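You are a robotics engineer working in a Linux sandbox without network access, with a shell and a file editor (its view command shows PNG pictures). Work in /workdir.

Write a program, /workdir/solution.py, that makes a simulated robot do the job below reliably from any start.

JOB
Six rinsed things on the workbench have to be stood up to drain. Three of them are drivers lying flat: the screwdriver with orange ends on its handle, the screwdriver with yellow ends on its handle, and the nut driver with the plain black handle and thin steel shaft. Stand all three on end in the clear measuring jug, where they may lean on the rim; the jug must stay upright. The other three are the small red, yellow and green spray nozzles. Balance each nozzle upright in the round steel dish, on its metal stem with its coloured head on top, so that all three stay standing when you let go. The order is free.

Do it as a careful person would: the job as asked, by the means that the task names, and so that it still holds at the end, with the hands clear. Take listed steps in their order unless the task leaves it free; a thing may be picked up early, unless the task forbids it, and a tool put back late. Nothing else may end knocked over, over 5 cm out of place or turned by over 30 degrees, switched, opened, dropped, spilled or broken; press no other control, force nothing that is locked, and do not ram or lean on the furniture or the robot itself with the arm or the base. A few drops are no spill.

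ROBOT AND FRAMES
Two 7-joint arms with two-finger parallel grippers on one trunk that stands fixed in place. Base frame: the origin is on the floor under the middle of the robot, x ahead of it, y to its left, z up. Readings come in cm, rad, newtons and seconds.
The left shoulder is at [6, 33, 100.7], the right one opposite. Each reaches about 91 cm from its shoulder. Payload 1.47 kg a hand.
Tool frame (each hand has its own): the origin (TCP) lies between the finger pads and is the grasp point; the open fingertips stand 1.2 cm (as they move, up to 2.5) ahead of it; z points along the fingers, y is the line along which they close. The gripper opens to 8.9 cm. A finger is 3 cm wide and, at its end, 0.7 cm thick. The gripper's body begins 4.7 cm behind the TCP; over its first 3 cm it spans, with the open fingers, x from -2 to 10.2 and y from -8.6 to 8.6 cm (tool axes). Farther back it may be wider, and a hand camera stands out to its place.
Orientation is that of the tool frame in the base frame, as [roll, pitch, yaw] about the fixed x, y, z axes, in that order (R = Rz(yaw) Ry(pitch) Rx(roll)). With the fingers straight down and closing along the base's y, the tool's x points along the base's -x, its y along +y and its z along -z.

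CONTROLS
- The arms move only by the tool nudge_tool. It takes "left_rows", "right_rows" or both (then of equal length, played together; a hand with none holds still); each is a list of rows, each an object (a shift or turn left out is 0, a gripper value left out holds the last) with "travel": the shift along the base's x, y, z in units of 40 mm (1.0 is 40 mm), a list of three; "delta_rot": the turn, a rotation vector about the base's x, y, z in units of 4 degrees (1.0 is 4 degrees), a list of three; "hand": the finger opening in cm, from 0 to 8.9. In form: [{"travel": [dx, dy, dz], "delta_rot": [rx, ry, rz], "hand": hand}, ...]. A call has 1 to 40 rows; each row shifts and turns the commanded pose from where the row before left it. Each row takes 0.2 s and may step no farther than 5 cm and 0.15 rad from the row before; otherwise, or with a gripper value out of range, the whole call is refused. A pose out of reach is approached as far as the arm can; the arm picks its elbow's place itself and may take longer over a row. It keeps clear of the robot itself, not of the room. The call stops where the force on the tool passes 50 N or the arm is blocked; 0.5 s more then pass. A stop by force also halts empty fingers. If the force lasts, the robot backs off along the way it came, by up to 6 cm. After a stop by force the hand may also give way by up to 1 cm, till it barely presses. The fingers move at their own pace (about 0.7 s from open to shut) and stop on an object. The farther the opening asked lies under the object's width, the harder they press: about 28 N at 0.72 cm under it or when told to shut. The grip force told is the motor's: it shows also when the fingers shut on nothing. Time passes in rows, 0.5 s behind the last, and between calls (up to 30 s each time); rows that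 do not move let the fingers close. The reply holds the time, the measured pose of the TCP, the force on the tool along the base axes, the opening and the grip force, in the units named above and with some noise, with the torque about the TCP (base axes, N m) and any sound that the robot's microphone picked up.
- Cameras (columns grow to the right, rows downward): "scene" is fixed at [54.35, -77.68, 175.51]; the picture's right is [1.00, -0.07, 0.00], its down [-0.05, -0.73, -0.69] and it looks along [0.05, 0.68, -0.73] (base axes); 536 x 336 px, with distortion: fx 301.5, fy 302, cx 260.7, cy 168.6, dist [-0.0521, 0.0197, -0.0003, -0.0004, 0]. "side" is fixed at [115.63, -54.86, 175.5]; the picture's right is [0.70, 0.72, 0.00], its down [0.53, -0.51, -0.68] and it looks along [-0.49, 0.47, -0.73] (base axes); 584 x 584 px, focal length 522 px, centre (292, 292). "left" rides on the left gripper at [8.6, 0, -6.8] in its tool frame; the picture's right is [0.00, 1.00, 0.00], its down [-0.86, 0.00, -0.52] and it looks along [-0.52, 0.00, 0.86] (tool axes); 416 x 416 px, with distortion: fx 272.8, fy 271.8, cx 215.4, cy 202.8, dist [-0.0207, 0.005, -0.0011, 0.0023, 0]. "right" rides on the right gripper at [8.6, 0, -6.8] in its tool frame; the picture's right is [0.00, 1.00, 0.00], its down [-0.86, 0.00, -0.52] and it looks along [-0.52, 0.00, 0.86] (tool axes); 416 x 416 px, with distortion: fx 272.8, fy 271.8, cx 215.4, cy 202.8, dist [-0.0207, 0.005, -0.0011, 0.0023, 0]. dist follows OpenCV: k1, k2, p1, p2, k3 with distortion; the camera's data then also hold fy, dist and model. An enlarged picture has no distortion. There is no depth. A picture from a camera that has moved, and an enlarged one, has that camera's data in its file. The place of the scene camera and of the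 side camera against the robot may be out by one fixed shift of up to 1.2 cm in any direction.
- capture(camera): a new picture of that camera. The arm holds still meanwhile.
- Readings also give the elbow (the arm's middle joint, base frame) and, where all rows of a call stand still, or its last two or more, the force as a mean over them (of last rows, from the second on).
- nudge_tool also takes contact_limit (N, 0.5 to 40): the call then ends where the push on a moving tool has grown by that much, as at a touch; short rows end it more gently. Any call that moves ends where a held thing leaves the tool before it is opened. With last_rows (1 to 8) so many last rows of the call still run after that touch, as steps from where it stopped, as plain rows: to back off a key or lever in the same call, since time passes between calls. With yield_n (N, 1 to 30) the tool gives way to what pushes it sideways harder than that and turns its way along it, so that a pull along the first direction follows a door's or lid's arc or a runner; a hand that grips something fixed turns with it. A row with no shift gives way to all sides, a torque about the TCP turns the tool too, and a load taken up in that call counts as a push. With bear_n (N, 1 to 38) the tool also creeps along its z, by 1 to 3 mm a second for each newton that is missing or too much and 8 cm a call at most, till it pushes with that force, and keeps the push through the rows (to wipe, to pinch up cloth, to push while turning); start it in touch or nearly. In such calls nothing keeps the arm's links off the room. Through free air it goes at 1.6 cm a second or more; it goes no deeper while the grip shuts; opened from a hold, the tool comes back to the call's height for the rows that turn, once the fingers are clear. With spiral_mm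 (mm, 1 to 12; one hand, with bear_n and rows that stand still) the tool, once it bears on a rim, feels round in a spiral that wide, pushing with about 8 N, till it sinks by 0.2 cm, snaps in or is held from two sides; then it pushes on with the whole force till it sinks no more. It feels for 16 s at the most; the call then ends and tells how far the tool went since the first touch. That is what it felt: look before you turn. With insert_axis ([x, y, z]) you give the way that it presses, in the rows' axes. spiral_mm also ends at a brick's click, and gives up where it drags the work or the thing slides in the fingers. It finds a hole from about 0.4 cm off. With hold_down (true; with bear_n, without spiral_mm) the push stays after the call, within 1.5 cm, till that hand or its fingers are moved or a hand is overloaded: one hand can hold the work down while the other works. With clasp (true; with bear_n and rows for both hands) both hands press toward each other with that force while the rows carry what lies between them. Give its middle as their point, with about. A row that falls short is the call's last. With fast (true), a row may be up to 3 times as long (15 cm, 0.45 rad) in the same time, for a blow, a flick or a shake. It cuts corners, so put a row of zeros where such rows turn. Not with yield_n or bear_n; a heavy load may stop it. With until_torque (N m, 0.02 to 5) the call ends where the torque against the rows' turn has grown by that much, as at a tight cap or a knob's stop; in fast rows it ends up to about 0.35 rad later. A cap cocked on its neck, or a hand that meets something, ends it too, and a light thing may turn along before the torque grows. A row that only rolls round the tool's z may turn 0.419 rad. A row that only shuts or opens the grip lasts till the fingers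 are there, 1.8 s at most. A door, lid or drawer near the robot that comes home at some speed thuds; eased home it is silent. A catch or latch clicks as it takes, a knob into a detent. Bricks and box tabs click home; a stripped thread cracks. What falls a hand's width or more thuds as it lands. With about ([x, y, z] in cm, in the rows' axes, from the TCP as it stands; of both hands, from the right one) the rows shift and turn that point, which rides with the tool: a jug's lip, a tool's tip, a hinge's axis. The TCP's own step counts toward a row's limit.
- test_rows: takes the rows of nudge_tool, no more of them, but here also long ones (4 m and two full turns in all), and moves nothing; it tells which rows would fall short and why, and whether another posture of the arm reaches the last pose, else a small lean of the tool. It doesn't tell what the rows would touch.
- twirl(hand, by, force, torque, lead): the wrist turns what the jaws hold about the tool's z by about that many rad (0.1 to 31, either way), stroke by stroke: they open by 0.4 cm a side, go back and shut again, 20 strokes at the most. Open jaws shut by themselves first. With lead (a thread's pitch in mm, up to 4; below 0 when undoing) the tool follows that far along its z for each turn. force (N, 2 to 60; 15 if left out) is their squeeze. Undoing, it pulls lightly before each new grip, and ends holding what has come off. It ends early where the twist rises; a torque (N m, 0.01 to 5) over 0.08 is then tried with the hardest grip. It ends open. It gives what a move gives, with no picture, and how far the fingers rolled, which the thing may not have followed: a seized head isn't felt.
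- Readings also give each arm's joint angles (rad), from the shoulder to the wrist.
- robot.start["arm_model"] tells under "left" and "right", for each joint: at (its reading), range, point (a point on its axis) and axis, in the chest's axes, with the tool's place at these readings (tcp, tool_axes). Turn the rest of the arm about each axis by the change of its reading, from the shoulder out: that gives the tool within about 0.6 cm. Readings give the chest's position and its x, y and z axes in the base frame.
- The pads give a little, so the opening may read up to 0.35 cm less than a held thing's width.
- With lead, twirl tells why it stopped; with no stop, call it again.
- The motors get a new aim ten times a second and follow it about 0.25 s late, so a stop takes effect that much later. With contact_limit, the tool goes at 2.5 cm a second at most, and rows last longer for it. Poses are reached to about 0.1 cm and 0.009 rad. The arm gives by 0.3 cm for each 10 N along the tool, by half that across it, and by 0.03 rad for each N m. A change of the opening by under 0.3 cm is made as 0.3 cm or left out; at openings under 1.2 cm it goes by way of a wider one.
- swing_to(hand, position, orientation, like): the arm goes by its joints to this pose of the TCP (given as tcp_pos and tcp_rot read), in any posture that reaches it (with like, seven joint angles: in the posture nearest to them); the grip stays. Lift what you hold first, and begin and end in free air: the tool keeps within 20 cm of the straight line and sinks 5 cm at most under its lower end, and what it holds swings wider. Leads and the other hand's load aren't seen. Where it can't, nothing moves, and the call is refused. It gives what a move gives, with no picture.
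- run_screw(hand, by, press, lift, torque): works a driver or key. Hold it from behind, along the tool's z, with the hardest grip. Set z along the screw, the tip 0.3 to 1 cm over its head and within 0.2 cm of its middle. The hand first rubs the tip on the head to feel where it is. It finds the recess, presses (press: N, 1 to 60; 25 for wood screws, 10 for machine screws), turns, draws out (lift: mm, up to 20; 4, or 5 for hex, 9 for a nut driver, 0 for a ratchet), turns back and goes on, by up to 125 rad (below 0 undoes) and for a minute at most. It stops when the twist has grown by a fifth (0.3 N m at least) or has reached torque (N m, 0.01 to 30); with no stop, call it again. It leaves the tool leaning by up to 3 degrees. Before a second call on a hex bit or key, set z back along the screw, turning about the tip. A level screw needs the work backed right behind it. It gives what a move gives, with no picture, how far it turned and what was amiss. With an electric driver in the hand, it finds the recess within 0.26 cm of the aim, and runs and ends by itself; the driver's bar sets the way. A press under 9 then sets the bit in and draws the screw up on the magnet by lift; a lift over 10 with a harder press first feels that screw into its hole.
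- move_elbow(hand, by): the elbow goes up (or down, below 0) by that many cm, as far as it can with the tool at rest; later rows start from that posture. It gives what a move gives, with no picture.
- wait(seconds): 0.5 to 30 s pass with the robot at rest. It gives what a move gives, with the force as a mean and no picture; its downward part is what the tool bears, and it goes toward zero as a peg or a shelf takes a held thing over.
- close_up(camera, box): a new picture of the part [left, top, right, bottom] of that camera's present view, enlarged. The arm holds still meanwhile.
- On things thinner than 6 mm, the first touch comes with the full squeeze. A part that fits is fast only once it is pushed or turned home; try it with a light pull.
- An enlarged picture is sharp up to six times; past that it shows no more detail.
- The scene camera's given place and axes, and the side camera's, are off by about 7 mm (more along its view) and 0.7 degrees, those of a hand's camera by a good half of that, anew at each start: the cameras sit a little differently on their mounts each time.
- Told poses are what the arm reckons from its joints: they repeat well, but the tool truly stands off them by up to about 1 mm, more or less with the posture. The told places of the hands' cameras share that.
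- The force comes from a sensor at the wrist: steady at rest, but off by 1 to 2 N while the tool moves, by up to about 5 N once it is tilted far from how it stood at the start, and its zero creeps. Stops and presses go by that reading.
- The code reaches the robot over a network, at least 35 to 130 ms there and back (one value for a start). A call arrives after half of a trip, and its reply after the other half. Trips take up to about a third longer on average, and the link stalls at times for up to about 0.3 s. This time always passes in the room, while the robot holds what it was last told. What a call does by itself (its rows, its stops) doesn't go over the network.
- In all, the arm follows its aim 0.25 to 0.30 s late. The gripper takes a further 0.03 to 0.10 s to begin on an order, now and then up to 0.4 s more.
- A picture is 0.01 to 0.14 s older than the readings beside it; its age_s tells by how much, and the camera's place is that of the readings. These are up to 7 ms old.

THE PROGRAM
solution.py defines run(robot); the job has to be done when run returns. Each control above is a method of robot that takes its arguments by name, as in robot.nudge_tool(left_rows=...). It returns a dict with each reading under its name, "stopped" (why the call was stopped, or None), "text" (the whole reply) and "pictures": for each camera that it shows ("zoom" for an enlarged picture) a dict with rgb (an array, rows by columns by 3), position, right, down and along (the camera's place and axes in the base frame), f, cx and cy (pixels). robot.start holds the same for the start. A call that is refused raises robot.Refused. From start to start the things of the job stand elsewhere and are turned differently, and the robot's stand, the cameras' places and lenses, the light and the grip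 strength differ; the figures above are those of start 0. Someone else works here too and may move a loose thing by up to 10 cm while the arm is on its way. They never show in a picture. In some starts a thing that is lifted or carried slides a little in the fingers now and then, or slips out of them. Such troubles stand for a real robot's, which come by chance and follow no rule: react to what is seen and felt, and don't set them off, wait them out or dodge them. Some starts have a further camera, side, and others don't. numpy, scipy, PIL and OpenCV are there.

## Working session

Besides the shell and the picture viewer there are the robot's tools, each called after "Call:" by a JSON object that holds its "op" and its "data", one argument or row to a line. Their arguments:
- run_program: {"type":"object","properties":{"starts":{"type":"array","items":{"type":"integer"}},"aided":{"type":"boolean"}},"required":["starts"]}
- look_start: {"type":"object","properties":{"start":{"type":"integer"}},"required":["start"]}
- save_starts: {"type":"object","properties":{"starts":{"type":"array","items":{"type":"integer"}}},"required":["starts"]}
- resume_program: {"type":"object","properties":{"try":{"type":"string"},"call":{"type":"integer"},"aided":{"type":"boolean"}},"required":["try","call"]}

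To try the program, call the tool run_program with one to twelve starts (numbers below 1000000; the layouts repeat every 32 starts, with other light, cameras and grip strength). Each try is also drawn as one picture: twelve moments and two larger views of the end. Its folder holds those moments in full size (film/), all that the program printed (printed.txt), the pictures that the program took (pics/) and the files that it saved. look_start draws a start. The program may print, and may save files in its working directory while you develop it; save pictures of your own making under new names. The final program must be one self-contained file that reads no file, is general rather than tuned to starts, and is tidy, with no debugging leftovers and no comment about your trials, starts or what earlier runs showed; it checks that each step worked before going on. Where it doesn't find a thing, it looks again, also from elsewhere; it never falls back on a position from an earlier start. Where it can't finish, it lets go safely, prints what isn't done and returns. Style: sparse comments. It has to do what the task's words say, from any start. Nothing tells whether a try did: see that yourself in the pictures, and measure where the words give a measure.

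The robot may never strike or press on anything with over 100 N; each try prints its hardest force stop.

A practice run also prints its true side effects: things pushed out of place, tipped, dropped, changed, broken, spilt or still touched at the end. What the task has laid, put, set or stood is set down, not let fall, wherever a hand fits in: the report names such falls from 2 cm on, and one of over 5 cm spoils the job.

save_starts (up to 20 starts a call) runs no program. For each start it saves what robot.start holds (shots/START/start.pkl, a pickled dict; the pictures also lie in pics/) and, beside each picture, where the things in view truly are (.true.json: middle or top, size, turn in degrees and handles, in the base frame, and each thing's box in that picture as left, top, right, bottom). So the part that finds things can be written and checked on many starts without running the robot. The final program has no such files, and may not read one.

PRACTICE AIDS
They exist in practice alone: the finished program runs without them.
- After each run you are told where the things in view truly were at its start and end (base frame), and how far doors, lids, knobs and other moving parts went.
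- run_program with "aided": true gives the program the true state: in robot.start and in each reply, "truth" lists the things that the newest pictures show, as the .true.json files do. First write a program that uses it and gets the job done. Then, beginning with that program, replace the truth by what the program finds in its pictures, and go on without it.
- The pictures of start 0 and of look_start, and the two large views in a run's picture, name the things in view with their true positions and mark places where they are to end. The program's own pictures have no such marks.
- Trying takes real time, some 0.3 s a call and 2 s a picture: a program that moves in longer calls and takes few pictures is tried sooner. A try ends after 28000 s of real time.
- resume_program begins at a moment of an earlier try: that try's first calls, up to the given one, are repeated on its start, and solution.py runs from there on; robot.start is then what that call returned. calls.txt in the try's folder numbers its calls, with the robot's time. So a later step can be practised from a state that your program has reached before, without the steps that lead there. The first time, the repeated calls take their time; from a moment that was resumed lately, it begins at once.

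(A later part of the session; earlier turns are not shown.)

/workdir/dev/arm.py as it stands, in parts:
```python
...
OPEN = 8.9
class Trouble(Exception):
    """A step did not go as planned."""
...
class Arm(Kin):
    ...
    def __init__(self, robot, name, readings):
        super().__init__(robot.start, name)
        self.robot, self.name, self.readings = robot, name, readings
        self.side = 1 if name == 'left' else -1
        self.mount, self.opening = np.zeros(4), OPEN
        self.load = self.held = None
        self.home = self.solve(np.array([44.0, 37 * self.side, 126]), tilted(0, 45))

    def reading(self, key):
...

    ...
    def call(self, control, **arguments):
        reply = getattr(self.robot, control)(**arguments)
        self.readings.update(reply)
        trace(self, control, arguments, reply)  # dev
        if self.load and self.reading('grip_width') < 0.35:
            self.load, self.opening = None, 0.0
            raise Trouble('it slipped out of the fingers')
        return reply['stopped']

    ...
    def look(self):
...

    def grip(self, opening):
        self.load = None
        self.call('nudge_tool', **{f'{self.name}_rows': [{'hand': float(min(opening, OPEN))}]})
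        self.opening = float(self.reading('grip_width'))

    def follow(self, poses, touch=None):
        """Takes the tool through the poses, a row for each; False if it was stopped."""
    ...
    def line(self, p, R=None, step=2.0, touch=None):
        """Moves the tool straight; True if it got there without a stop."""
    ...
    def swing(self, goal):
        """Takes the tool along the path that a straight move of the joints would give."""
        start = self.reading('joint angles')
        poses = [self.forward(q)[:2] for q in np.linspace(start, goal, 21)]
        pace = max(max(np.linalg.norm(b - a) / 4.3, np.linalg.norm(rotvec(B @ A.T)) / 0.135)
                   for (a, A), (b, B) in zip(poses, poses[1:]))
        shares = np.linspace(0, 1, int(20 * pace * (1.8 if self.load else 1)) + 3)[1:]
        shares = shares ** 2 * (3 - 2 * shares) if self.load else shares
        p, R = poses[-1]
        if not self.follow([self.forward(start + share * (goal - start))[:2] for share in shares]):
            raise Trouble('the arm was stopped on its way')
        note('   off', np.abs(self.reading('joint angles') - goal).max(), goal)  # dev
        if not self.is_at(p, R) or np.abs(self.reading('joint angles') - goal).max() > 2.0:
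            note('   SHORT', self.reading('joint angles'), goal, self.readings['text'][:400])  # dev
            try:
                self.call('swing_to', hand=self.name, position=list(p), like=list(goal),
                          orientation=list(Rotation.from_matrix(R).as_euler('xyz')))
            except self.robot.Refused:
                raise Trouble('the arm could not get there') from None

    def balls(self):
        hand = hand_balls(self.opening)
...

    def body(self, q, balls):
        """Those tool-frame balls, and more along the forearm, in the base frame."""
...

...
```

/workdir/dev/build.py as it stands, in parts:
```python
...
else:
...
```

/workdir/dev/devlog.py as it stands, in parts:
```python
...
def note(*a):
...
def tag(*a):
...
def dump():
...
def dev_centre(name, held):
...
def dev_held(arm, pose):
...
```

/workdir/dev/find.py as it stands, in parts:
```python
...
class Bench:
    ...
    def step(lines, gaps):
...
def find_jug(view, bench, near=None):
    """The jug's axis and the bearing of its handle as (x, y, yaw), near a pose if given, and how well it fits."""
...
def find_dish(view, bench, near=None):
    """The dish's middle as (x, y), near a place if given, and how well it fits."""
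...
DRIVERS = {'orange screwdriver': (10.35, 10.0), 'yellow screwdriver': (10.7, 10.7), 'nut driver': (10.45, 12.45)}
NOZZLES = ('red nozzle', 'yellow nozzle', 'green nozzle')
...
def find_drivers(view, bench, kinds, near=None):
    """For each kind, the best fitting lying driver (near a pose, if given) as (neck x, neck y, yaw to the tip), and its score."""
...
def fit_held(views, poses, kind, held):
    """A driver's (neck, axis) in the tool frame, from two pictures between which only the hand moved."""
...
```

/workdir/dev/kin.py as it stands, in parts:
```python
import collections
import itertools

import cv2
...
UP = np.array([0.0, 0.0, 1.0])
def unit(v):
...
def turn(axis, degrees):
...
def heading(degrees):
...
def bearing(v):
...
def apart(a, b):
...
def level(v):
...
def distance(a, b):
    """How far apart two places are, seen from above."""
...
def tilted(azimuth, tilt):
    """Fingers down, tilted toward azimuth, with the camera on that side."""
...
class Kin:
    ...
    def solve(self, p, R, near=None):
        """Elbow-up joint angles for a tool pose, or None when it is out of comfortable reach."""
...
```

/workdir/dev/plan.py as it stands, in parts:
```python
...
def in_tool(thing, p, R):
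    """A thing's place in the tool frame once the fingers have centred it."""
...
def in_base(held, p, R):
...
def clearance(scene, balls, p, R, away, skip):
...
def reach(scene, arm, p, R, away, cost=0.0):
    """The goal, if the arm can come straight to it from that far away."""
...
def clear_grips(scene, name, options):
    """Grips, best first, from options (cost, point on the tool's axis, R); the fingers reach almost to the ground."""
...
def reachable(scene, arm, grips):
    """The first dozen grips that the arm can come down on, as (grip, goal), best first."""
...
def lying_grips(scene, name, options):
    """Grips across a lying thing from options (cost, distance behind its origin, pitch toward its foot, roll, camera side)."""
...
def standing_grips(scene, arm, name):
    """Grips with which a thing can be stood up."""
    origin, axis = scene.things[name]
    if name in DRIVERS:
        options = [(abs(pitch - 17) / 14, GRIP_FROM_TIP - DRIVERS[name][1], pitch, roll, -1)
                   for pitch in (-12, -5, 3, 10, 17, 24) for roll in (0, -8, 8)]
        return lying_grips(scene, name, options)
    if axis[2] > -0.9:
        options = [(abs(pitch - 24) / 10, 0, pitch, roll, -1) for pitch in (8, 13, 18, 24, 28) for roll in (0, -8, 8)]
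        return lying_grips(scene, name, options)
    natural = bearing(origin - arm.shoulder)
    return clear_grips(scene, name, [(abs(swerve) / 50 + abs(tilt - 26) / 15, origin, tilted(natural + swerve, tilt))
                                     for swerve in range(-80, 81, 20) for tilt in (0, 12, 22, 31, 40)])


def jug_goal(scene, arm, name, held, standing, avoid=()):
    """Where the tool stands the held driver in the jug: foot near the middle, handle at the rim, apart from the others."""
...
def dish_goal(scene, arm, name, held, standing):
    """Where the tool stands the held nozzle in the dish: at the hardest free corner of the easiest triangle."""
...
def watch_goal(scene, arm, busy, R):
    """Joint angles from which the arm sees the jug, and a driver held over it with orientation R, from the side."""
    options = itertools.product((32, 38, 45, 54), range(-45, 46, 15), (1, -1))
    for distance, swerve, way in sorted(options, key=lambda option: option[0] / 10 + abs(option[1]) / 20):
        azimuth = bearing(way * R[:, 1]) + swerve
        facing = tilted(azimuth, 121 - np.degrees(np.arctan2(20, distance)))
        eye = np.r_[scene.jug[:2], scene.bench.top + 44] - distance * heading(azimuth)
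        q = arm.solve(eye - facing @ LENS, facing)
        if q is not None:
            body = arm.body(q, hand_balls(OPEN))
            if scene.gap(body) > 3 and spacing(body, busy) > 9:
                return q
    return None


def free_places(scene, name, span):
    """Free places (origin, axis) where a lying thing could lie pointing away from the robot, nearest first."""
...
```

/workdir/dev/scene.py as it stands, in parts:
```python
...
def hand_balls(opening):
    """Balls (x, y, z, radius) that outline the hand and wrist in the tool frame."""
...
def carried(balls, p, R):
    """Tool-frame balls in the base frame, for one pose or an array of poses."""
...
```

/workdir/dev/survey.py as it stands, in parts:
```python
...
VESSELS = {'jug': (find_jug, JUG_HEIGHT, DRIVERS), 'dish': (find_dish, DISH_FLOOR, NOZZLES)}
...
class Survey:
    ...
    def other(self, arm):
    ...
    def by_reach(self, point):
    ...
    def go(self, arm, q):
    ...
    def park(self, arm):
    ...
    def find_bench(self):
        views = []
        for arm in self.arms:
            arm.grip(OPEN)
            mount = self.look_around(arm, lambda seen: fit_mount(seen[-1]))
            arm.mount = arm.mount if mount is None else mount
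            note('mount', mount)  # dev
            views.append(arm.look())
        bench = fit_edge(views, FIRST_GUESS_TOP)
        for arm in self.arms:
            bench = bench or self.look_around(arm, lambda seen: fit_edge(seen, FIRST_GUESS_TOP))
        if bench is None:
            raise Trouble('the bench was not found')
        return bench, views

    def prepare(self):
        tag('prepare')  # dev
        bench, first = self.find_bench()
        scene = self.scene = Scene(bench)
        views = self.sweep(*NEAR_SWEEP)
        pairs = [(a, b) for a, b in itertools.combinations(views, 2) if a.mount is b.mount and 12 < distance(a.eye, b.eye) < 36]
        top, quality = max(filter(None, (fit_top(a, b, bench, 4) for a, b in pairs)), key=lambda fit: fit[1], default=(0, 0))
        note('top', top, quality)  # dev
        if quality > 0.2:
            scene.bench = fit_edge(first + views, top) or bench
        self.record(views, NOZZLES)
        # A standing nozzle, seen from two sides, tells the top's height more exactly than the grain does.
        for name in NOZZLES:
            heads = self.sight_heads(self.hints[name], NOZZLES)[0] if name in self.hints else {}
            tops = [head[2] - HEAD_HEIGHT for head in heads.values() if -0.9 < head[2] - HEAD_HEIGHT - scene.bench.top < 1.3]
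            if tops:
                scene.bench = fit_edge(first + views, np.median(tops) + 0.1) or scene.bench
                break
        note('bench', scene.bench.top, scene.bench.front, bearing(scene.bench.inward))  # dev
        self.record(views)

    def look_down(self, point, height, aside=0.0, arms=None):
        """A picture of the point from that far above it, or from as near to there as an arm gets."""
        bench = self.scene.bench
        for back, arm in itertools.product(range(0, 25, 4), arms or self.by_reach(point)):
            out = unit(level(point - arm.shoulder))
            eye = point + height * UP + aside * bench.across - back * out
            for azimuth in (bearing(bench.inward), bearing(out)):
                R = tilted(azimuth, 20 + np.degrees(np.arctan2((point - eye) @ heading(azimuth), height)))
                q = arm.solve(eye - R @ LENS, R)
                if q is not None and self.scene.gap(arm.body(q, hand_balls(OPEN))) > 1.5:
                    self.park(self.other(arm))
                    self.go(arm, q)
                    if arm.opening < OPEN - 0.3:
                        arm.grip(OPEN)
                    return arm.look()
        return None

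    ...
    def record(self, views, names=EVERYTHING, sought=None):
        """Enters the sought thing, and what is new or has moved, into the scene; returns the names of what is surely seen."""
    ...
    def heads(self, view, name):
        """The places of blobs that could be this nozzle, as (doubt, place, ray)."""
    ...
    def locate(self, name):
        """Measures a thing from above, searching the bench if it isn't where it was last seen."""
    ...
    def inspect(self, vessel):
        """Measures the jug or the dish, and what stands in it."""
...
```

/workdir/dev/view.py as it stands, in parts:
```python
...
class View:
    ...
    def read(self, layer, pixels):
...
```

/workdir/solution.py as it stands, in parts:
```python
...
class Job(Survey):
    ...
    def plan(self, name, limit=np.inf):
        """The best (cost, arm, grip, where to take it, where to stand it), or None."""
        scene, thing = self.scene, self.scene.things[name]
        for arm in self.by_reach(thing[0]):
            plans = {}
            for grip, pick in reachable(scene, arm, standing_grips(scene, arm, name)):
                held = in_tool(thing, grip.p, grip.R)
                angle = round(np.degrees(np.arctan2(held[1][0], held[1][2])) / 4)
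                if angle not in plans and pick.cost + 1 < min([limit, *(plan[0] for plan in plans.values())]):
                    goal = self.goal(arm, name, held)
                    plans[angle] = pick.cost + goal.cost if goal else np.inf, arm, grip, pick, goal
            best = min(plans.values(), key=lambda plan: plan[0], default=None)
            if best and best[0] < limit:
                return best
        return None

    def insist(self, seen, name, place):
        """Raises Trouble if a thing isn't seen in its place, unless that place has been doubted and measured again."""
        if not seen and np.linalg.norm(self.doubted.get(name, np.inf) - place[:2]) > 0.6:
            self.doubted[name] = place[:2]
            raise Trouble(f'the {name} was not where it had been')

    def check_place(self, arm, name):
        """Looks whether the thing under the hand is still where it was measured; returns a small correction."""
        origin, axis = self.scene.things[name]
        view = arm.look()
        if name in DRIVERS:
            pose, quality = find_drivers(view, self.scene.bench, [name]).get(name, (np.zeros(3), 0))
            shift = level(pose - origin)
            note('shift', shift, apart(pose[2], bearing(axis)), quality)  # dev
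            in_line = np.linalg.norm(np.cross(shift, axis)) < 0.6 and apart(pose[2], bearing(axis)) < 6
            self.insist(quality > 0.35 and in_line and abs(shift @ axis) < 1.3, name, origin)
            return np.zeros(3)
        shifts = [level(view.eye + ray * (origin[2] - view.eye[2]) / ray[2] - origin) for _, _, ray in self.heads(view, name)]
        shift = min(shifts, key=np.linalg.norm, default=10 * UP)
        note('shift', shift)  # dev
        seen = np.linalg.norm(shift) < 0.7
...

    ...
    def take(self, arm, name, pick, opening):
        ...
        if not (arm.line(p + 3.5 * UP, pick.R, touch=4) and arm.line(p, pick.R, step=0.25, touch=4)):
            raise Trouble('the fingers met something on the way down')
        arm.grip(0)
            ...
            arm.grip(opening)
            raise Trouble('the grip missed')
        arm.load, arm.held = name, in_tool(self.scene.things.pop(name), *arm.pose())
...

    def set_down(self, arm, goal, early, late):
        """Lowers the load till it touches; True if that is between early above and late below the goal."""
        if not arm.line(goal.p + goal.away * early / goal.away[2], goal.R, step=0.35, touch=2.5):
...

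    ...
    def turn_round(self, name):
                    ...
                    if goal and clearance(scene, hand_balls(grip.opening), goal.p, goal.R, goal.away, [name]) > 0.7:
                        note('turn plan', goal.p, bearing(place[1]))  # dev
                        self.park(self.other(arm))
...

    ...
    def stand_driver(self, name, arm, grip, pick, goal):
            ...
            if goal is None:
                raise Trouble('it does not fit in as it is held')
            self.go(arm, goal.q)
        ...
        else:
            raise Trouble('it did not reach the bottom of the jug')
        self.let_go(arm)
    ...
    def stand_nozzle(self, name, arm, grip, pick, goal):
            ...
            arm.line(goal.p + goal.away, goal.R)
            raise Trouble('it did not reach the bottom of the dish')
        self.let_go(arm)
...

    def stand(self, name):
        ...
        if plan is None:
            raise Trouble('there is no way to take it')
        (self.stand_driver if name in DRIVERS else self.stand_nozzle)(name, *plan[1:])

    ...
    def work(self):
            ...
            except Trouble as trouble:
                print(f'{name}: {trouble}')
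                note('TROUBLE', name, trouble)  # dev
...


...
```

```bash
cd /workdir/dev
python - <<'EOF'
import re
def sub(path, a, b, n=1):
    s = open(path).read()
    assert s.count(a) >= 1, (path, a)
    open(path, 'w').write(s.replace(a, b) if n == 0 else s.replace(a, b, n))

sub('kin.py', 'import collections\n', 'import collections\nimport contextlib\n')
sub('plan.py', '''    for distance, swerve, way in sorted(options, key=lambda option: option[0] / 10 + abs(option[1]) / 20):''',
 '''    for back, swerve, way in sorted(options, key=lambda option: option[0] / 10 + abs(option[1]) / 20):''')
sub('plan.py', 'np.arctan2(20, distance)', 'np.arctan2(20, back)')
sub('plan.py', '- distance * heading(azimuth)', '- back * heading(azimuth)')
sub('plan.py', '''    if axis[2] > -0.9:
        options = [(abs(pitch - 24)''', '''    if axis[2] > 0.9:
        return []
    if axis[2] > -0.9:
        options = [(abs(pitch - 24)''')
sub('arm.py', '''        self.mount, self.opening = np.zeros(4), OPEN
''', '''        self.mount, self.opening = np.zeros(4), float(self.reading('grip_width'))
''')
sub('arm.py', '''        reply = getattr(self.robot, control)(**arguments)
''', '''        try:
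            reply = getattr(self.robot, control)(**arguments)
        except self.robot.Refused as refusal:
            raise Trouble(f'the robot refused: {refusal}') from None
''')
sub('arm.py', '''        self.load = None
        self.call('nudge_tool', **{f'{self.name}_rows': [{'hand': float(min(opening, OPEN))}]})
        self.opening = float(self.reading('grip_width'))
''', '''        self.load = None
        if abs(opening - self.opening) > 0.25:
            self.call('nudge_tool', **{f'{self.name}_rows': [{'hand': float(opening)}]})
            self.opening = float(self.reading('grip_width'))
''')
sub('arm.py', '''            try:
                self.call('swing_to', hand=self.name, position=list(p), like=list(goal),
                          orientation=list(Rotation.from_matrix(R).as_euler('xyz')))
            except self.robot.Refused:
                raise Trouble('the arm could not get there') from None
''', '''            self.call('swing_to', hand=self.name, position=list(p), like=list(goal),
                      orientation=list(Rotation.from_matrix(R).as_euler('xyz')))
''')
sub('survey.py', '''                    if arm.opening < OPEN - 0.3:
                        arm.grip(OPEN)
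''', '''                    arm.grip(OPEN)
''')
sub('survey.py', '        self.record(views, NOZZLES)\n', '        self.record(views)\n')
EOF
cat > job.py <<'EOF'
from survey import *
# ---
HARD, TRIES = 7.5, 6


class Job(Survey):
    """Stands the things up; source is where the load came from, spans where drivers and nozzles may be laid."""

    def __init__(self, robot):
        super().__init__(robot)
        self.doubted, self.source, self.spans = {}, None, None

    def goal(self, arm, name, held, avoid=()):
        if name in DRIVERS:
            return jug_goal(self.scene, arm, name, held, self.done.intersection(DRIVERS), avoid)
        return dish_goal(self.scene, arm, name, held, sorted(self.done.intersection(NOZZLES)))

    def plan(self, name, limit=np.inf):
        """The best (cost, arm, grip, where to take it, where to stand it), or None."""
        scene, thing = self.scene, self.scene.things[name]
        for arm in self.by_reach(thing[0]):
            plans = {}
            for grip, pick in reachable(scene, arm, standing_grips(scene, arm, name)):
                held = in_tool(thing, grip.p, grip.R)
                angle = round(np.degrees(np.arctan2(held[1][0], held[1][2])) / 4)
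                if angle not in plans and pick.cost + 1 < min([limit, *(plan[0] for plan in plans.values())]):
                    goal = self.goal(arm, name, held)
                    plans[angle] = pick.cost + goal.cost if goal else np.inf, arm, grip, pick, goal
            best = min(plans.values(), key=lambda plan: plan[0], default=None)
            if best and best[0] < limit:
                return best
        return None

    def insist(self, seen, name, place):
        """Raises Trouble if a thing isn't seen in its place, unless that place has been doubted and measured again."""
        if not seen and (name not in self.doubted or distance(self.doubted[name], place) > 0.6):
            self.doubted[name] = place
            raise Trouble(f'the {name} was not where it had been')

    def check_place(self, arm, name):
        """Looks whether the thing under the hand is still where it was measured; returns a small correction."""
        origin, axis = self.scene.things[name]
        view = arm.look()
        if name in DRIVERS:
            pose, quality = find_drivers(view, self.scene.bench, [name], np.r_[origin[:2], bearing(axis)])[name]
            shift = level(pose - origin)
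            note('shift', shift, apart(pose[2], bearing(axis)), quality)  # dev
            self.insist(quality > 0.42 and abs(shift @ axis) < 1.6 and abs(np.cross(shift, axis)[2]) < 0.6, name, origin)
            return np.zeros(3)
        shifts = [level(view.eye + ray * (origin[2] - view.eye[2]) / ray[2] - origin) for _, _, ray in self.heads(view, name)]
        shift = min(shifts, key=np.linalg.norm, default=10 * UP)
        note('shift', shift)  # dev
        seen = np.linalg.norm(shift) < 0.7
        self.insist(seen, name, origin)
        self.scene.things[name] = origin + seen * shift, axis
        return seen * shift

    def take(self, arm, name, pick, opening):
        tag('take', name, pick.p, pick.R[:, 2], 'q', pick.q)  # dev
        arm.grip(opening)
        self.go(arm, pick.q)
        p = pick.p + self.check_place(arm, name)
        if not (arm.line(p + 3.5 * UP, pick.R, touch=4) and arm.line(p, pick.R, step=0.25, touch=4)):
            if arm.pose()[0][2] > p[2] + 0.5:
                raise Trouble('the fingers met something on the way down')
            arm.line(arm.pose()[0] + 0.2 * UP)
        arm.grip(0)
        arm.rest()
        arm.opening = float(arm.reading('grip_width'))
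        if not (2.3 < arm.opening < 3.8 if name in DRIVERS else 1.7 < arm.opening < 2.5):
            arm.grip(opening)
            raise Trouble('the grip missed')
        arm.load, arm.held = name, in_tool(self.scene.things.pop(name), *arm.pose())
        note('expect', dev_centre(name, arm.held), arm.held[1])  # dev
        self.source = pick._replace(p=arm.pose()[0])
        arm.line(p + pick.away, step=1.0)

    def set_down(self, arm, goal, early, late):
        """Lowers the load till it touches; True if that is between early above and late below the goal."""
        if not arm.line(goal.p + goal.away * early / goal.away[2], goal.R, step=0.35, touch=2.5):
            return False
        arm.rest()
        touched = not arm.line(goal.p - late * UP, goal.R, step=0.055, touch=1.6)
        arm.rest()
        note('touch', touched, arm.pose()[0] - goal.p)  # dev
        return touched

    def let_go(self, arm):
        name = arm.load
        self.scene.things[name] = in_base(arm.held, *arm.pose())
        self.hints[name] = self.scene.things[name][0]
        arm.grip(arm.opening + (1.3 if name in DRIVERS else 1.0))
        arm.rest()

    def lay_down(self, arm, goal):
        self.go(arm, goal.q)
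        self.set_down(arm, goal, 1.2, 0.8)
        self.let_go(arm)
        arm.line(arm.pose()[0] + 7 * UP, step=1.0)

    def turn_round(self, name):
        """Lays a thing down anew, so that it can be taken from behind."""
        tag('turn', name)  # dev
        scene, thing = self.scene, self.scene.things[name]
        for arm in self.by_reach(thing[0]):
            move = tipping_move(scene, arm, name) if thing[1][2] > 0.9 else turning_move(scene, arm, name, self.spans[name in NOZZLES])
            if move:
                grip, pick, goal = move
                note('turn plan', goal.p, goal.R[:, 2])  # dev
                self.park(self.other(arm))
                self.take(arm, name, pick, grip.opening)
                self.lay_down(arm, goal)
                return True
        return False

    def see_held(self, arm, watcher, goal):
        """Brings the driver over the jug, measures how it sits in the fingers and checks the jug's place."""
        scene, p, views, poses = self.scene, goal.p + goal.away, [], []
        aside = unit(np.cross(UP, p - watcher.pose()[0]))
        aside *= 5 * np.sign(aside @ (arm.shoulder - p))
        first = arm.solve(p + aside, goal.R, goal.q)
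        self.go(arm, goal.q if first is None else first)
        for point in (p + aside, p):
            arm.line(point, goal.R, step=1.5)
            arm.rest()
            views.append(watcher.look())
            poses.append(arm.pose())
            dev_held(arm, poses[-1])  # dev
        held, quality = fit_held(views, poses, arm.load, arm.held)
        note('held', dev_centre(arm.load, held), held[1], 'was', arm.held[1], quality)  # dev
        if quality > 0.3:
            arm.held = held
        (best, quality), (_, fit) = (find_jug(views[1], scene.bench, near) for near in (None, scene.jug))
        note('jug', best, quality, fit)  # dev
        self.insist(fit > 0.12 and (quality < 1.4 * fit + 0.05 or distance(best, scene.jug) < 1.3), 'jug', scene.jug)

    def stand_driver(self, name, arm, grip, pick, goal):
        watcher, avoid = self.other(arm), []
        busy = np.concatenate([arm.body(q, arm.balls()) for q in np.linspace(pick.q, goal.q, 5)])
        watch = watch_goal(self.scene, watcher, np.r_[busy, carried(arm.balls(), goal.p, goal.R)], goal.R)
        self.park(watcher)
        arm.grip(grip.opening)
        self.go(arm, pick.q)
        if watch is not None:
            watcher.grip(OPEN)
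            self.go(watcher, watch)
        self.take(arm, name, pick, grip.opening)
        for _ in range(3):
            tag('carry', name, goal.cost, goal.R[:, 2], goal.q)  # dev
            if watch is not None:
                self.see_held(arm, watcher, goal)
            goal = self.goal(arm, name, arm.held, avoid)
            if goal is None:
                raise Trouble('it does not fit in as it is held')
            self.go(arm, goal.q)
            if self.set_down(arm, goal, 1.0, 1.8):
                break
            arm.line(goal.p + goal.away, goal.R, step=1.0)
            avoid.append(bearing(goal.away))
        else:
            raise Trouble('it did not reach the bottom of the jug')
        self.let_go(arm)
        self.done.add(name)
        p = arm.pose()[0] + UP
        arm.line(p - 2 * goal.R[:, 2], step=0.6)
        arm.line(p - 6 * goal.R[:, 2], step=1.0)
        arm.line(p - 8 * goal.R[:, 2] + 8 * UP)

    def stand_nozzle(self, name, arm, grip, pick, goal):
        self.park(self.other(arm))
        self.take(arm, name, pick, grip.opening)
        tag('carry', name, goal.cost, goal.R[:, 2], goal.q)  # dev
        self.go(arm, goal.q)
        place, quality = find_dish(arm.look(), self.scene.bench)
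        note('dish', place, quality)  # dev
        self.insist(quality > 0.2 and distance(place, self.scene.dish) < 0.9, 'dish', self.scene.dish)
        if not self.set_down(arm, goal, 1.2, 0.8):
            raise Trouble('it did not reach the bottom of the dish')
        self.let_go(arm)
        self.done.add(name)
        arm.line(arm.pose()[0] + 6 * UP, step=0.7)

    def stand(self, name):
        self.inspect('jug' if name in DRIVERS else 'dish')
        if name not in self.done:
            self.locate(name)
        if name in self.done:
            return
        plan = self.plan(name, HARD)
        if plan is None and self.turn_round(name):
            self.locate(name)
        plan = plan or self.plan(name)
        if plan is None:
            raise Trouble('there is no way to take it')
        (self.stand_driver if name in DRIVERS else self.stand_nozzle)(name, *plan[1:])

    def free_hand(self, arm):
        """Lifts the hand clear; what it holds goes back, or else down where it is."""
        top = self.scene.bench.top
        with contextlib.suppress(Trouble):
            if arm.pose()[0][2] < top + 28:
                arm.line(arm.pose()[0] + 8 * UP, step=0.8)
            if arm.load:
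                self.lay_down(arm, self.source)
        with contextlib.suppress(Trouble):
            if arm.load:
                arm.line(level(arm.pose()[0]) + top * UP, step=0.25, touch=2.5)
                self.let_go(arm)
                arm.line(arm.pose()[0] + 12 * UP, step=1.0)

    def attempt(self, step, name):
        """Runs a step on a thing; returns the trouble that ended it, if any, with the hands free again."""
        try:
            step(name)
        except Trouble as trouble:
            print(f'{name}: {trouble}')
            note('TROUBLE', name, trouble)  # dev
            for arm in self.arms:
                self.free_hand(arm)
            return trouble
        return None

    def order(self, names):
        """The cheapest order in which to stand these drivers, after its cost."""
        things, options = self.scene.things, [(0, [])] * (not names)
        for name in names:
            plan, lying = self.plan(name, HARD), things.pop(name)
            if plan:
                _, _, grip, _, goal = plan
                things[name] = in_base(in_tool(lying, grip.p, grip.R), goal.p, goal.R)
                self.done.add(name)
            cost, rest = self.order([other for other in names if other != name])
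            options.append((cost + (plan[0] if plan else HARD + len(rest)), [name] + rest))
            things[name] = lying
            self.done.discard(name)
        return min(options)

    def span(self, vessel):
        """The stretch of the bench that a vessel and its things take up."""
        scene = self.scene
        points = [scene.balls(name)[:, :3] for name in VESSELS[vessel][2] if name in scene.things]
        across = np.vstack([*points, self.hints.get(vessel, np.zeros(3))]) @ scene.bench.across
        return across.min() - 2, across.max() - 2

    def work(self):
        self.prepare()
        self.spans = [self.span(vessel) for vessel in VESSELS]
        seen = [name for name in DRIVERS if name in self.scene.things and self.scene.jug is not None]
        tries = dict.fromkeys([*self.order(seen)[1], *DRIVERS, *NOZZLES], 0)
        note('order', list(tries))  # dev

        def left():
            return [name for name in tries if name not in self.done and tries[name] < TRIES]

        while left():
            name = min(left(), key=lambda name: tries[name] // 3)
            tries[name] += 3 if isinstance(self.attempt(self.stand, name), Lost) else 1
            for vessel in () if left() else VESSELS:
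                self.attempt(self.inspect, vessel)
        tag('final')  # dev
        for arm in self.arms:
            self.park(arm)


def run(robot):
    job = Job(robot)
    try:
        job.work()
    except Trouble as trouble:
        print(f'Stopped: {trouble}')
    finally:  # dev
        dump()  # dev
    undone = [name for name in (*DRIVERS, *NOZZLES) if name not in job.done]
    print('Not done: ' + ', '.join(undone) if undone else 'All six things stand.')
EOF
cat >> plan.py <<'EOF'


def turning_move(scene, arm, name, span):
    """A (grip, where to take it, where to lay it) that leaves a lying thing easy to stand up, or None."""
    lying = scene.things[name]
    behinds = (DRIVERS[name][0] - 6.3, 1.6) if name in DRIVERS else (0,)
    options = [(abs(pitch) / 15 + (behind != behinds[0]), behind, pitch, roll, side)
               for behind in behinds for pitch in (0, -10, 10, -20, 20, -30, 30)
               for roll in (0, -9, 9, -17, 17) for side in (1, -1) if side * pitch > -25]
    picks = reachable(scene, arm, lying_grips(scene, name, options)) if lying[1][2] > -0.9 else []
    for place in free_places(scene, name, span) if picks else ():
        scene.things[name] = place
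        easy = any(reach(scene, arm, grip.p + 2 * unit(level(grip.p - arm.shoulder)), grip.R, 8 * UP)
                   for grip in standing_grips(scene, arm, name)[:3] if grip.cost < 1)
        scene.things[name] = lying
        spin = turn(UP, bearing(place[1]) - bearing(lying[1]))
        for grip, pick in picks if easy else ():
            goal = reach(scene, arm, place[0] + spin @ (grip.p - lying[0]), spin @ grip.R, 7 * UP)
            if goal and clearance(scene, hand_balls(grip.opening), goal.p, goal.R, goal.away, [name]) > 0.7:
                return grip, pick, goal
    return None


def tipping_move(scene, arm, name):
    """A (grip, where to take it, where to lay it) that tips a nozzle from its head onto its side, or None."""
    head = scene.things[name][0]
    natural = bearing(head - arm.shoulder)
    options = [(abs(swerve) / 50 + abs(tilt) / 30, head, tilted(natural + swerve, tilt))
               for swerve in range(-180, 180, 20) for tilt in (-25, -35)]
    for grip, pick in reachable(scene, arm, clear_grips(scene, name, options)):
        spin = turn(grip.R[:, 1], 70)
        goal = reach(scene, arm, head + 0.7 * UP + spin @ (grip.p - head), spin @ grip.R, 7 * UP)
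        if goal and clearance(scene, hand_balls(grip.opening), goal.p, goal.R, goal.away, [name]) > 0.4:
            return grip, pick, goal
    return None
EOF
python build.py; cat offline.py | head -60; cat exp2.py; cat sum.sh
python - <<'EOF'
import sys; sys.path.insert(0,'/workdir/dev')
from kin import *
R=tilted(0,-25); print(R[:,2], R[:,1], (turn(R[:,1],70)@R)[:,2], turn(R[:,1],70)@UP)
EOF
```

```text
1596 lines
import sys,pickle,json,glob,time,builtins
from job import *
import job,arm,survey,plan
np.set_printoptions(precision=2, suppress=True, linewidth=170)
for m in (job,arm,survey,plan):
    m.note=lambda *a:None; m.tag=lambda *a:None
NAMES={'cross screwdriver':'orange screwdriver','flat screwdriver':'yellow screwdriver','nut driver':'nut driver'}
class Fake:
    def __init__(s,start): s.start=start
def load(s):
    d=pickle.load(open(f'/workdir/shots/{s}/start.pkl','rb'))
    T={}
    for f in glob.glob(f'/workdir/shots/{s}/pics/*.true.json'):
        for t in json.load(open(f)) if isinstance(json.load(open(f)),list) else json.load(open(f))['things']: T[(t['name'],tuple(t['centre']))]=t
    J=Job(Fake(d)); 
    facing=-45 if s==2 else 0
    inward=heading(facing)
    nz=iter(NOZZLES); things={}
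    for t in T.values():
        c=np.array(t['centre'])
        if t['name'] in NAMES:
            n=NAMES[t['name']]; ax=heading(t['yaw']); things[n]=(np.r_[c[:2],87.55]-ax*(DRIVERS[n][1]-DRIVERS[n][0])/2,ax)
        elif 'nozzle' in t['name']: things[next(nz)]=(np.r_[c[:2],88.52],-UP)
        elif 'jug' in t['name']: jug=np.r_[c[:2]-1.45*heading(t['yaw'])[:2],t['yaw']]
        else: dish=c[:2]
    fronts={}
    for ss,dd in FR.items(): pass
    J.scene=Scene(Bench(86,facing,FR.get(s,58))); J.scene.jug=jug; J.scene.dish=dish; J.scene.things=things
    J.hints={'jug':np.r_[jug[:2],100.5],'dish':np.r_[dish,87.4]}
    return J
FR={0:63,1:53,4:53,8:53,9:53,11:63,14:53,15:53,19:53,21:53,26:63,29:53}
if __name__=='__main__':
  for s in map(int,sys.argv[1:]) if sys.argv[1:] else range(32):
    J=load(s); t0=time.time(); sc=J.scene
    c,left=J.order(list(DRIVERS))
    print('==',s,'%.0fs'%(time.time()-t0),end='')
    for name in left:
        pl=J.plan(name,HARD)
        if pl is None: print('  ',name[:3],'NO PLAN',end=''); sc.things.pop(name); continue
        c,a,g,pk,goal=pl
        held=in_tool(sc.things[name],g.p,g.R)
        w=J.other(a)
        busy=np.concatenate([a.body(q,a.balls()) for q in np.linspace(pk.q,goal.q,5)])
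        q=watch_goal(sc,w,np.r_[busy,carried(a.balls(),goal.p,goal.R)],goal.R)
        eye=None if q is None else (lambda p,R:p+R@LENS)(*w.forward(q)[:2])
        sc.things[name]=in_base(held,goal.p,goal.R); J.done.add(name)
        print('  ',name[:3],a.name[0],'%.1f p%.0f r%.0f o%.1f'%(pk.cost,np.degrees(np.arcsin(held[1][2])),np.degrees(np.arcsin(g.R[2,1])),g.opening),'| %.1f l%.0f J%s'%(goal.cost,bearing(goal.away),goal.q[4:].round(1)),'NOWATCH' if q is None else '',end='')
    out=[]
    for name in NOZZLES:
        pl=J.plan(name)
        if pl is None: out.append('NO PLAN'); continue
        c,a,g,pk,goal=pl
        sc.things[name]=in_base(in_tool(sc.things[name],g.p,g.R),goal.p,goal.R); J.done.add(name)
        out.append('%s %.1f %.1f'%(a.name[0],pk.cost,goal.cost))
    print(' N',*out,'%.0fs'%(time.time()-t0),flush=True)
def run(robot):
    job = Job(robot)
    try:
        job.prepare()
        for name, tests in (('nut driver', [(5.3, 24), (4.3, 24), (5.3, 10), (3.3, 10), (6.3, 17), (3.3, 24)]), ('yellow screwdriver', [(2.5, 24), (3.8, 24), (4.8, 24), (1.5, 24)])):
            for end, pitch in tests:
                job.locate(name)
                tag('TEST', name, end, pitch)
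                arm = job.arms[0]
                _, p, R, opening = job.driver_grips(name, [(0, end, pitch, 0, -1)])[0]
                job.go(arm, job.reach(arm, p, R, 8))
                arm.look()
                arm.grip(opening)
                lying = job.scene.things[name]
                held = job.close_on(arm, name, p, R, (2.2, 3.8))
                arm.rest(2)
                arm.line(p + 4 * UP, step=1.0)
                arm.rest(2)
                arm.line(p + 12 * UP, step=4.0)
                arm.line(p + 4 * UP, step=4.0)
                arm.rest(3)
                job.set_down(arm, p, R, 1.0, 0.0)
                arm.grip(opening)
                job.scene.things[name] = lying
                arm.line(p + 8 * UP)
    finally:
        dump()
#!/bin/bash
# brief log of a run
grep -vE "^ *[0-9.]+ #[0-9]+   [lr] (nudge|wait)|HELD|  off|route|saw|head |== locate" $1/log.txt | cut -c1-${2:-170}
[-0.42261826  0.         -0.90630779] [ 0. -1.  0.] [ 0.70710678  0.         -0.70710678] [-0.93969262  0.          0.34202014]
```

```bash
cd /workdir/dev
cat > exp3.py <<'EOF'
def drop(job, name, over_dish):
    job.inspect('dish'); job.locate(name)
    _, arm, grip, pick, goal = job.plan(name)
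    job.park(job.other(arm))
    job.take(arm, name, pick, grip.opening)
    if over_dish:
        job.go(arm, goal.q)
    p, R = arm.pose()
    arm.line(p - 2 * UP, turn(R[:, 1], 20) @ R)
    tag('DROP', name)
    arm.grip(5)
    arm.rest(2)
    arm.line(arm.pose()[0] + 8 * UP)
def run(robot):
    job = Job(robot)
    try:
        job.prepare()
        job.spans = [job.span(v) for v in VESSELS]
        for name, over in zip(NOZZLES, (False, False, True)):
            job.attempt(lambda n: drop(job, n, over), name)
            for _ in range(4):
                if job.attempt(job.stand, name) is None and job.attempt(job.inspect, 'dish') is None and name in job.done: break
        for _ in range(4):
            for name in NOZZLES:
                if name not in job.done:
                    job.attempt(job.stand, name); job.attempt(job.inspect, 'dish')
        print(job.done)
    finally:
        dump()
EOF
python build.py exp3.py
```

```text
1627 lines
```

Call:
{"op": "run_program", "data": {
  "starts": [33,34,36,39],
  "aided": true
}}

```text
start 33: the program ran to its end; ended at 763 s after 472 calls; force stops 0; side effects: nozzle green tipped; spray nozzle was let fall 5 cm into its place; picture: runs/016_start33/film.png
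truly, at the start (base frame, cm): cross screwdriver middle [65.0, 19.0, 87.5], turned 0.0 degrees; measuring jug middle [63.1, 4.1, 93.2], turned -48.0 degrees; flat screwdriver middle [63.0, 35.5, 87.5], turned -84.0 degrees; nut driver middle [73.1, 39.6, 87.5], turned -86.0 degrees; spray nozzle middle [56.2, -28.8, 87.5], turned -164.0 degrees; steel parts dish middle [59.5, -17.2, 88.1], turned 15.0 degrees; spray nozzle middle [75.4, -47.1, 87.5], turned 67.0 degrees; spray nozzle middle [64.3, -42.2, 87.5], turned -32.0 degrees
truly, at the end (base frame, cm): cross screwdriver middle [65.0, 19.0, 87.5], turned 0.0 degrees; measuring jug middle [63.1, 4.1, 93.2], turned -48.0 degrees; flat screwdriver middle [63.0, 35.5, 87.5], turned -84.0 degrees; nut driver middle [73.1, 39.6, 87.5], turned -86.0 degrees; spray nozzle middle [57.3, -14.9, 88.9], turned 136.0 degrees; steel parts dish middle [59.5, -17.2, 88.1], turned 15.0 degrees; spray nozzle middle [59.9, -21.0, 88.9], turned -104.0 degrees; spray nozzle middle [61.9, -16.5, 88.3], turned -62.0 degrees; wheel middle [84.3, -3.4, 96.2], turned to -0.0 degrees (shut 0.0, open 360.0); on button middle [86.6, -6.2, 121.4], slid to -0.0 (shut 0.0, open 0.4); warning tag middle [93.9, -20.6, 109.9], turned to -0.0 degrees (shut 0.0, open 80.0); coupler sleeve middle [86.8, 26.8, 120.9], slid to -0.0 (shut 0.0, open 0.5)
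truly, parts that move: coupler sleeve slides from 0 (shut) to 5 (open) mm: -0 at the start, -0 to -0 on the way, -0 at the end; on button slides from 0 (shut) to 4 (open) mm: -0 at the start, -0 to -0 on the way, -0 at the end; wheel turns from 0 (shut) to 360 (open) degrees: -0 at the start, -0 to -0 on the way, -0 at the end; warning tag turns from 0 (shut) to 80 (open) degrees: -0 at the start, -0 to -0 on the way, -0 at the end; pressure knob turns from 0 (shut) to 330 (open) degrees: 0 at the start, 0 to 0 on the way, 0 at the end; torque setting grip turns from 0 (shut) to 300 (open) degrees: 0 at the start, 0 to 0 on the way, 0 at the end; pliers handle turns from 0 (shut) to 24 (open) degrees: 16 at the start, 16 to 16 on the way, 16 at the end; motor fan turns from 0 (shut) to 360 (open) degrees: 0 at the start, 0 to 0 on the way, 0 at the end
red nozzle: there is no way to take it
red nozzle: the dish was not where it had been
green nozzle: there is no way to take it
green nozzle: there is no way to take it
green nozzle: there is no way to take it
green nozzle: there is no way to take it
green nozzle: there is no way to take it
green nozzle: there is no way to take it
green nozzle: there is no way to take it
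green nozzle: there is no way to take it
{'red nozzle', 'yellow nozzle'}

start 34: the program ran to its end; ended at 727 s after 480 calls; force stops 0; side effects: nozzle yellow tipped; nozzle green tipped; nozzle yellow was dropped, not set down; spray nozzle was let fall 5 cm into its place; spray nozzle was let fall 4 cm into its place; picture: runs/016_start34/film.png
truly, at the start (base frame, cm): cross screwdriver middle [70.0, -29.0, 87.5], turned -45.0 degrees; measuring jug middle [62.0, -41.1, 93.2], turned 52.0 degrees; flat screwdriver middle [74.3, -24.7, 87.5], turned -45.0 degrees; nut driver middle [83.2, -8.0, 87.5], turned 52.0 degrees; spray nozzle middle [24.2, -76.1, 87.5], turned 58.0 degrees; steel parts dish middle [47.7, -58.5, 88.1], turned -21.0 degrees; spray nozzle middle [15.1, -78.1, 87.5], turned 158.0 degrees; spray nozzle middle [28.9, -55.1, 87.5], turned -109.0 degrees
truly, at the end (base frame, cm): cross screwdriver middle [70.0, -29.0, 87.5], turned -45.0 degrees; measuring jug middle [62.0, -41.1, 93.2], turned 52.0 degrees; flat screwdriver middle [74.3, -24.7, 87.5], turned -45.0 degrees; nut driver middle [83.2, -8.0, 87.5], turned 52.0 degrees; spray nozzle middle [44.4, -60.4, 88.9], turned -152.0 degrees; steel parts dish middle [47.7, -58.5, 88.1], turned -21.0 degrees; spray nozzle middle [12.1, -75.3, 87.5], turned -20.0 degrees; spray nozzle middle [44.2, -55.9, 88.3], turned 28.0 degrees; warning tag middle [62.5, -77.4, 109.9], turned to -0.0 degrees (shut 0.0, open 80.0); wheel middle [67.9, -58.4, 96.2], turned to -0.0 degrees (shut 0.0, open 360.0); off button middle [67.5, -62.1, 119.4], slid to -0.0 (shut 0.0, open 0.4); on button middle [67.5, -62.1, 121.4], slid to -0.0 (shut 0.0, open 0.4);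 power cord middle [53.0, -89.3, 87.9]; plastic warning card middle [55.3, -91.7, 87.5], turned -135.0 degrees
truly, parts that move: on button slides from 0 (shut) to 4 (open) mm: -0 at the start, -0 to -0 on the way, -0 at the end; off button slides from 0 (shut) to 4 (open) mm: -0 at the start, -0 to -0 on the way, -0 at the end; wheel turns from 0 (shut) to 360 (open) degrees: -0 at the start, -0 to -0 on the way, -0 at the end; warning tag turns from 0 (shut) to 80 (open) degrees: -0 at the start, -0 to -0 on the way, -0 at the end; coupler sleeve slides from 0 (shut) to 5 (open) mm: -0 at the start, -0 to -0 on the way, -0 at the end; pressure knob turns from 0 (shut) to 330 (open) degrees: 0 at the start, 0 to 0 on the way, 0 at the end
yellow nozzle: there is no way to take it
yellow nozzle: there is no way to take it
yellow nozzle: there is no way to take it
yellow nozzle: there is no way to take it
green nozzle: there is no way to take it
green nozzle: there is no way to take it
green nozzle: there is no way to take it
green nozzle: there is no way to take it
yellow nozzle: there is no way to take it
green nozzle: there is no way to take it
yellow nozzle: there is no way to take it
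green nozzle: there is no way to take it
yellow nozzle: there is no way to take it
green nozzle: there is no way to take it
yellow nozzle: there is no way to take it
green nozzle: there is no way to take it
{'red nozzle'}

start 36: the program ran to its end; ended at 1675 s after 950 calls; force stops 0; side effects: nozzle yellow tipped; nozzle green tipped; nozzle yellow was dropped, not set down; spray nozzle was let fall 6 cm into its place; spray nozzle was let fall 4 cm into its place; picture: runs/016_start36/film.png
truly, at the start (base frame, cm): cross screwdriver middle [65.0, 24.0, 87.5], turned 0.0 degrees; measuring jug middle [60.1, 8.0, 93.2], turned 174.0 degrees; flat screwdriver middle [65.0, 30.0, 87.5], turned 0.0 degrees; nut driver middle [67.0, 45.7, 87.5], turned -121.0 degrees; spray nozzle middle [62.8, -40.3, 87.5], turned -3.0 degrees; steel parts dish middle [72.9, -13.3, 88.1], turned -172.0 degrees; spray nozzle middle [69.9, -24.5, 87.5], turned 169.0 degrees; spray nozzle middle [73.5, -42.4, 87.5], turned 168.0 degrees
truly, at the end (base frame, cm): cross screwdriver middle [65.0, 24.0, 87.5], turned 0.0 degrees; measuring jug middle [60.1, 8.0, 93.2], turned 174.0 degrees; flat screwdriver middle [65.0, 30.0, 87.5], turned 0.0 degrees; nut driver middle [67.0, 45.7, 87.5], turned -121.0 degrees; spray nozzle middle [70.1, -10.9, 88.9], turned -74.0 degrees; steel parts dish middle [72.9, -13.3, 88.1], turned -172.0 degrees; spray nozzle middle [66.8, -27.0, 87.5], turned 54.0 degrees; spray nozzle middle [71.0, -15.9, 88.3], turned -61.0 degrees; warning tag middle [93.9, -15.6, 109.9], turned to -0.0 degrees (shut 0.0, open 80.0); wheel middle [84.3, 1.6, 96.2], turned to -0.0 degrees (shut 0.0, open 360.0); on button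 middle [86.6, -1.2, 121.4], slid to -0.0 (shut 0.0, open 0.4); power cord middle [95.5, -30.7, 87.9]; plastic warning card middle [98.9, -30.8, 87.5], turned -90.0 degrees; motor fan middle [102.5, -5.1, 117.2], turned to 0.0 degrees (shut 0.0, open 360.0); coupler sleeve middle [86.8, 31.8, 120.9], slid to -0.0 (shut 0.0, open 0.5); test button middle [108.0, -12.4, 90.2], slid to -0.0 (shut 0.0, open 0.3)
truly, parts that move: coupler sleeve slides from 0 (shut) to 5 (open) mm: -0 at the start, -0 to -0 on the way, -0 at the end; on button slides from 0 (shut) to 4 (open) mm: -0 at the start, -0 to -0 on the way, -0 at the end; wheel turns from 0 (shut) to 360 (open) degrees: -0 at the start, -0 to -0 on the way, -0 at the end; warning tag turns from 0 (shut) to 80 (open) degrees: -0 at the start, -0 to -0 on the way, -0 at the end; pressure knob turns from 0 (shut) to 330 (open) degrees: 0 at the start, 0 to 0 on the way, 0 at the end; torque setting grip turns from 0 (shut) to 300 (open) degrees: 0 at the start, 0 to 0 on the way, 0 at the end; motor fan turns from 0 (shut) to 360 (open) degrees: 0 at the start, 0 to 0 on the way, 0 at the end; test button slides from 0 (shut) to 3 (open) mm: -0 at the start, -0 to -0 on the way, -0 at the end
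yellow nozzle: there is no way to take it
yellow nozzle: there is no way to take it
yellow nozzle: there is no way to take it
yellow nozzle: there is no way to take it
green nozzle: the green nozzle was not found
green nozzle: the green nozzle was not found
green nozzle: the green nozzle was not found
green nozzle: the green nozzle was not found
yellow nozzle: there is no way to take it
green nozzle: the green nozzle was not found
yellow nozzle: there is no way to take it
green nozzle: the green nozzle was not found
yellow nozzle: there is no way to take it
green nozzle: the green nozzle was not found
yellow nozzle: there is no way to take it
green nozzle: the green nozzle was not found
{'red nozzle'}

start 39: the program ran to its end; ended at 846 s after 523 calls; force stops 0; side effects: nozzle yellow tipped; nozzle yellow was dropped, not set down; spray nozzle was let fall 6 cm into its place; picture: runs/016_start39/film.png
truly, at the start (base frame, cm): cross screwdriver middle [70.0, 19.0, 87.5], turned 0.0 degrees; measuring jug middle [66.5, 1.8, 93.2], turned -155.0 degrees; flat screwdriver middle [70.0, 25.0, 87.5], turned 0.0 degrees; nut driver middle [66.2, 40.3, 87.5], turned 66.0 degrees; spray nozzle middle [72.6, -28.1, 87.5], turned -113.0 degrees; steel parts dish middle [70.0, -17.0, 88.1], turned -90.0 degrees; spray nozzle middle [70.8, -56.6, 87.5], turned -150.0 degrees; spray nozzle middle [61.9, -29.9, 87.5], turned -35.0 degrees
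truly, at the end (base frame, cm): cross screwdriver middle [70.0, 19.0, 87.5], turned 0.0 degrees; measuring jug middle [66.5, 1.8, 93.2], turned -155.0 degrees; flat screwdriver middle [70.0, 25.0, 87.5], turned 0.0 degrees; nut driver middle [66.2, 40.3, 87.5], turned 66.0 degrees; spray nozzle middle [69.0, -19.7, 88.9], turned 119.0 degrees; steel parts dish middle [70.0, -17.0, 88.1], turned -90.0 degrees; spray nozzle middle [66.9, -55.9, 87.5], turned -31.0 degrees; spray nozzle middle [70.9, -13.5, 88.9], turned 29.0 degrees; wheel middle [89.3, -3.4, 96.2], turned to -0.0 degrees (shut 0.0, open 360.0); warning tag middle [98.9, -20.6, 109.9], turned to -0.0 degrees (shut 0.0, open 80.0); off button middle [91.6, -6.2, 119.4], slid to -0.0 (shut 0.0, open 0.4); on button middle [91.6, -6.2, 121.4], slid to -0.0 (shut 0.0, open 0.4); power cord middle [100.5, -35.7, 87.9]
truly, parts that move: on button slides from 0 (shut) to 4 (open) mm: -0 at the start, -0 to -0 on the way, -0 at the end; off button slides from 0 (shut) to 4 (open) mm: -0 at the start, -0 to -0 on the way, -0 at the end; wheel turns from 0 (shut) to 360 (open) degrees: -0 at the start, -0 to -0 on the way, -0 at the end; coupler sleeve slides from 0 (shut) to 5 (open) mm: -0 at the start, -0 to -0 on the way, -0 at the end; warning tag turns from 0 (shut) to 80 (open) degrees: -0 at the start, -0 to -0 on the way, -0 at the end; pressure knob turns from 0 (shut) to 330 (open) degrees: 0 at the start, 0 to 0 on the way, 0 at the end; torque setting grip turns from 0 (shut) to 300 (open) degrees: 0 at the start, 0 to 0 on the way, 0 at the end; pliers handle turns from 0 (shut) to 24 (open) degrees: 16 at the start, 16 to 16 on the way, 16 at the end
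red nozzle: there is no way to take it
red nozzle: there is no way to take it
red nozzle: there is no way to take it
red nozzle: there is no way to take it
yellow nozzle: there is no way to take it
yellow nozzle: there is no way to take it
yellow nozzle: there is no way to take it
yellow nozzle: there is no way to take it
green nozzle: it slipped out of the fingers
red nozzle: there is no way to take it
yellow nozzle: there is no way to take it
red nozzle: there is no way to take it
yellow nozzle: there is no way to take it
red nozzle: it slipped out of the fingers
yellow nozzle: there is no way to take it
yellow nozzle: there is no way to take it
{'green nozzle', 'red nozzle'}
```

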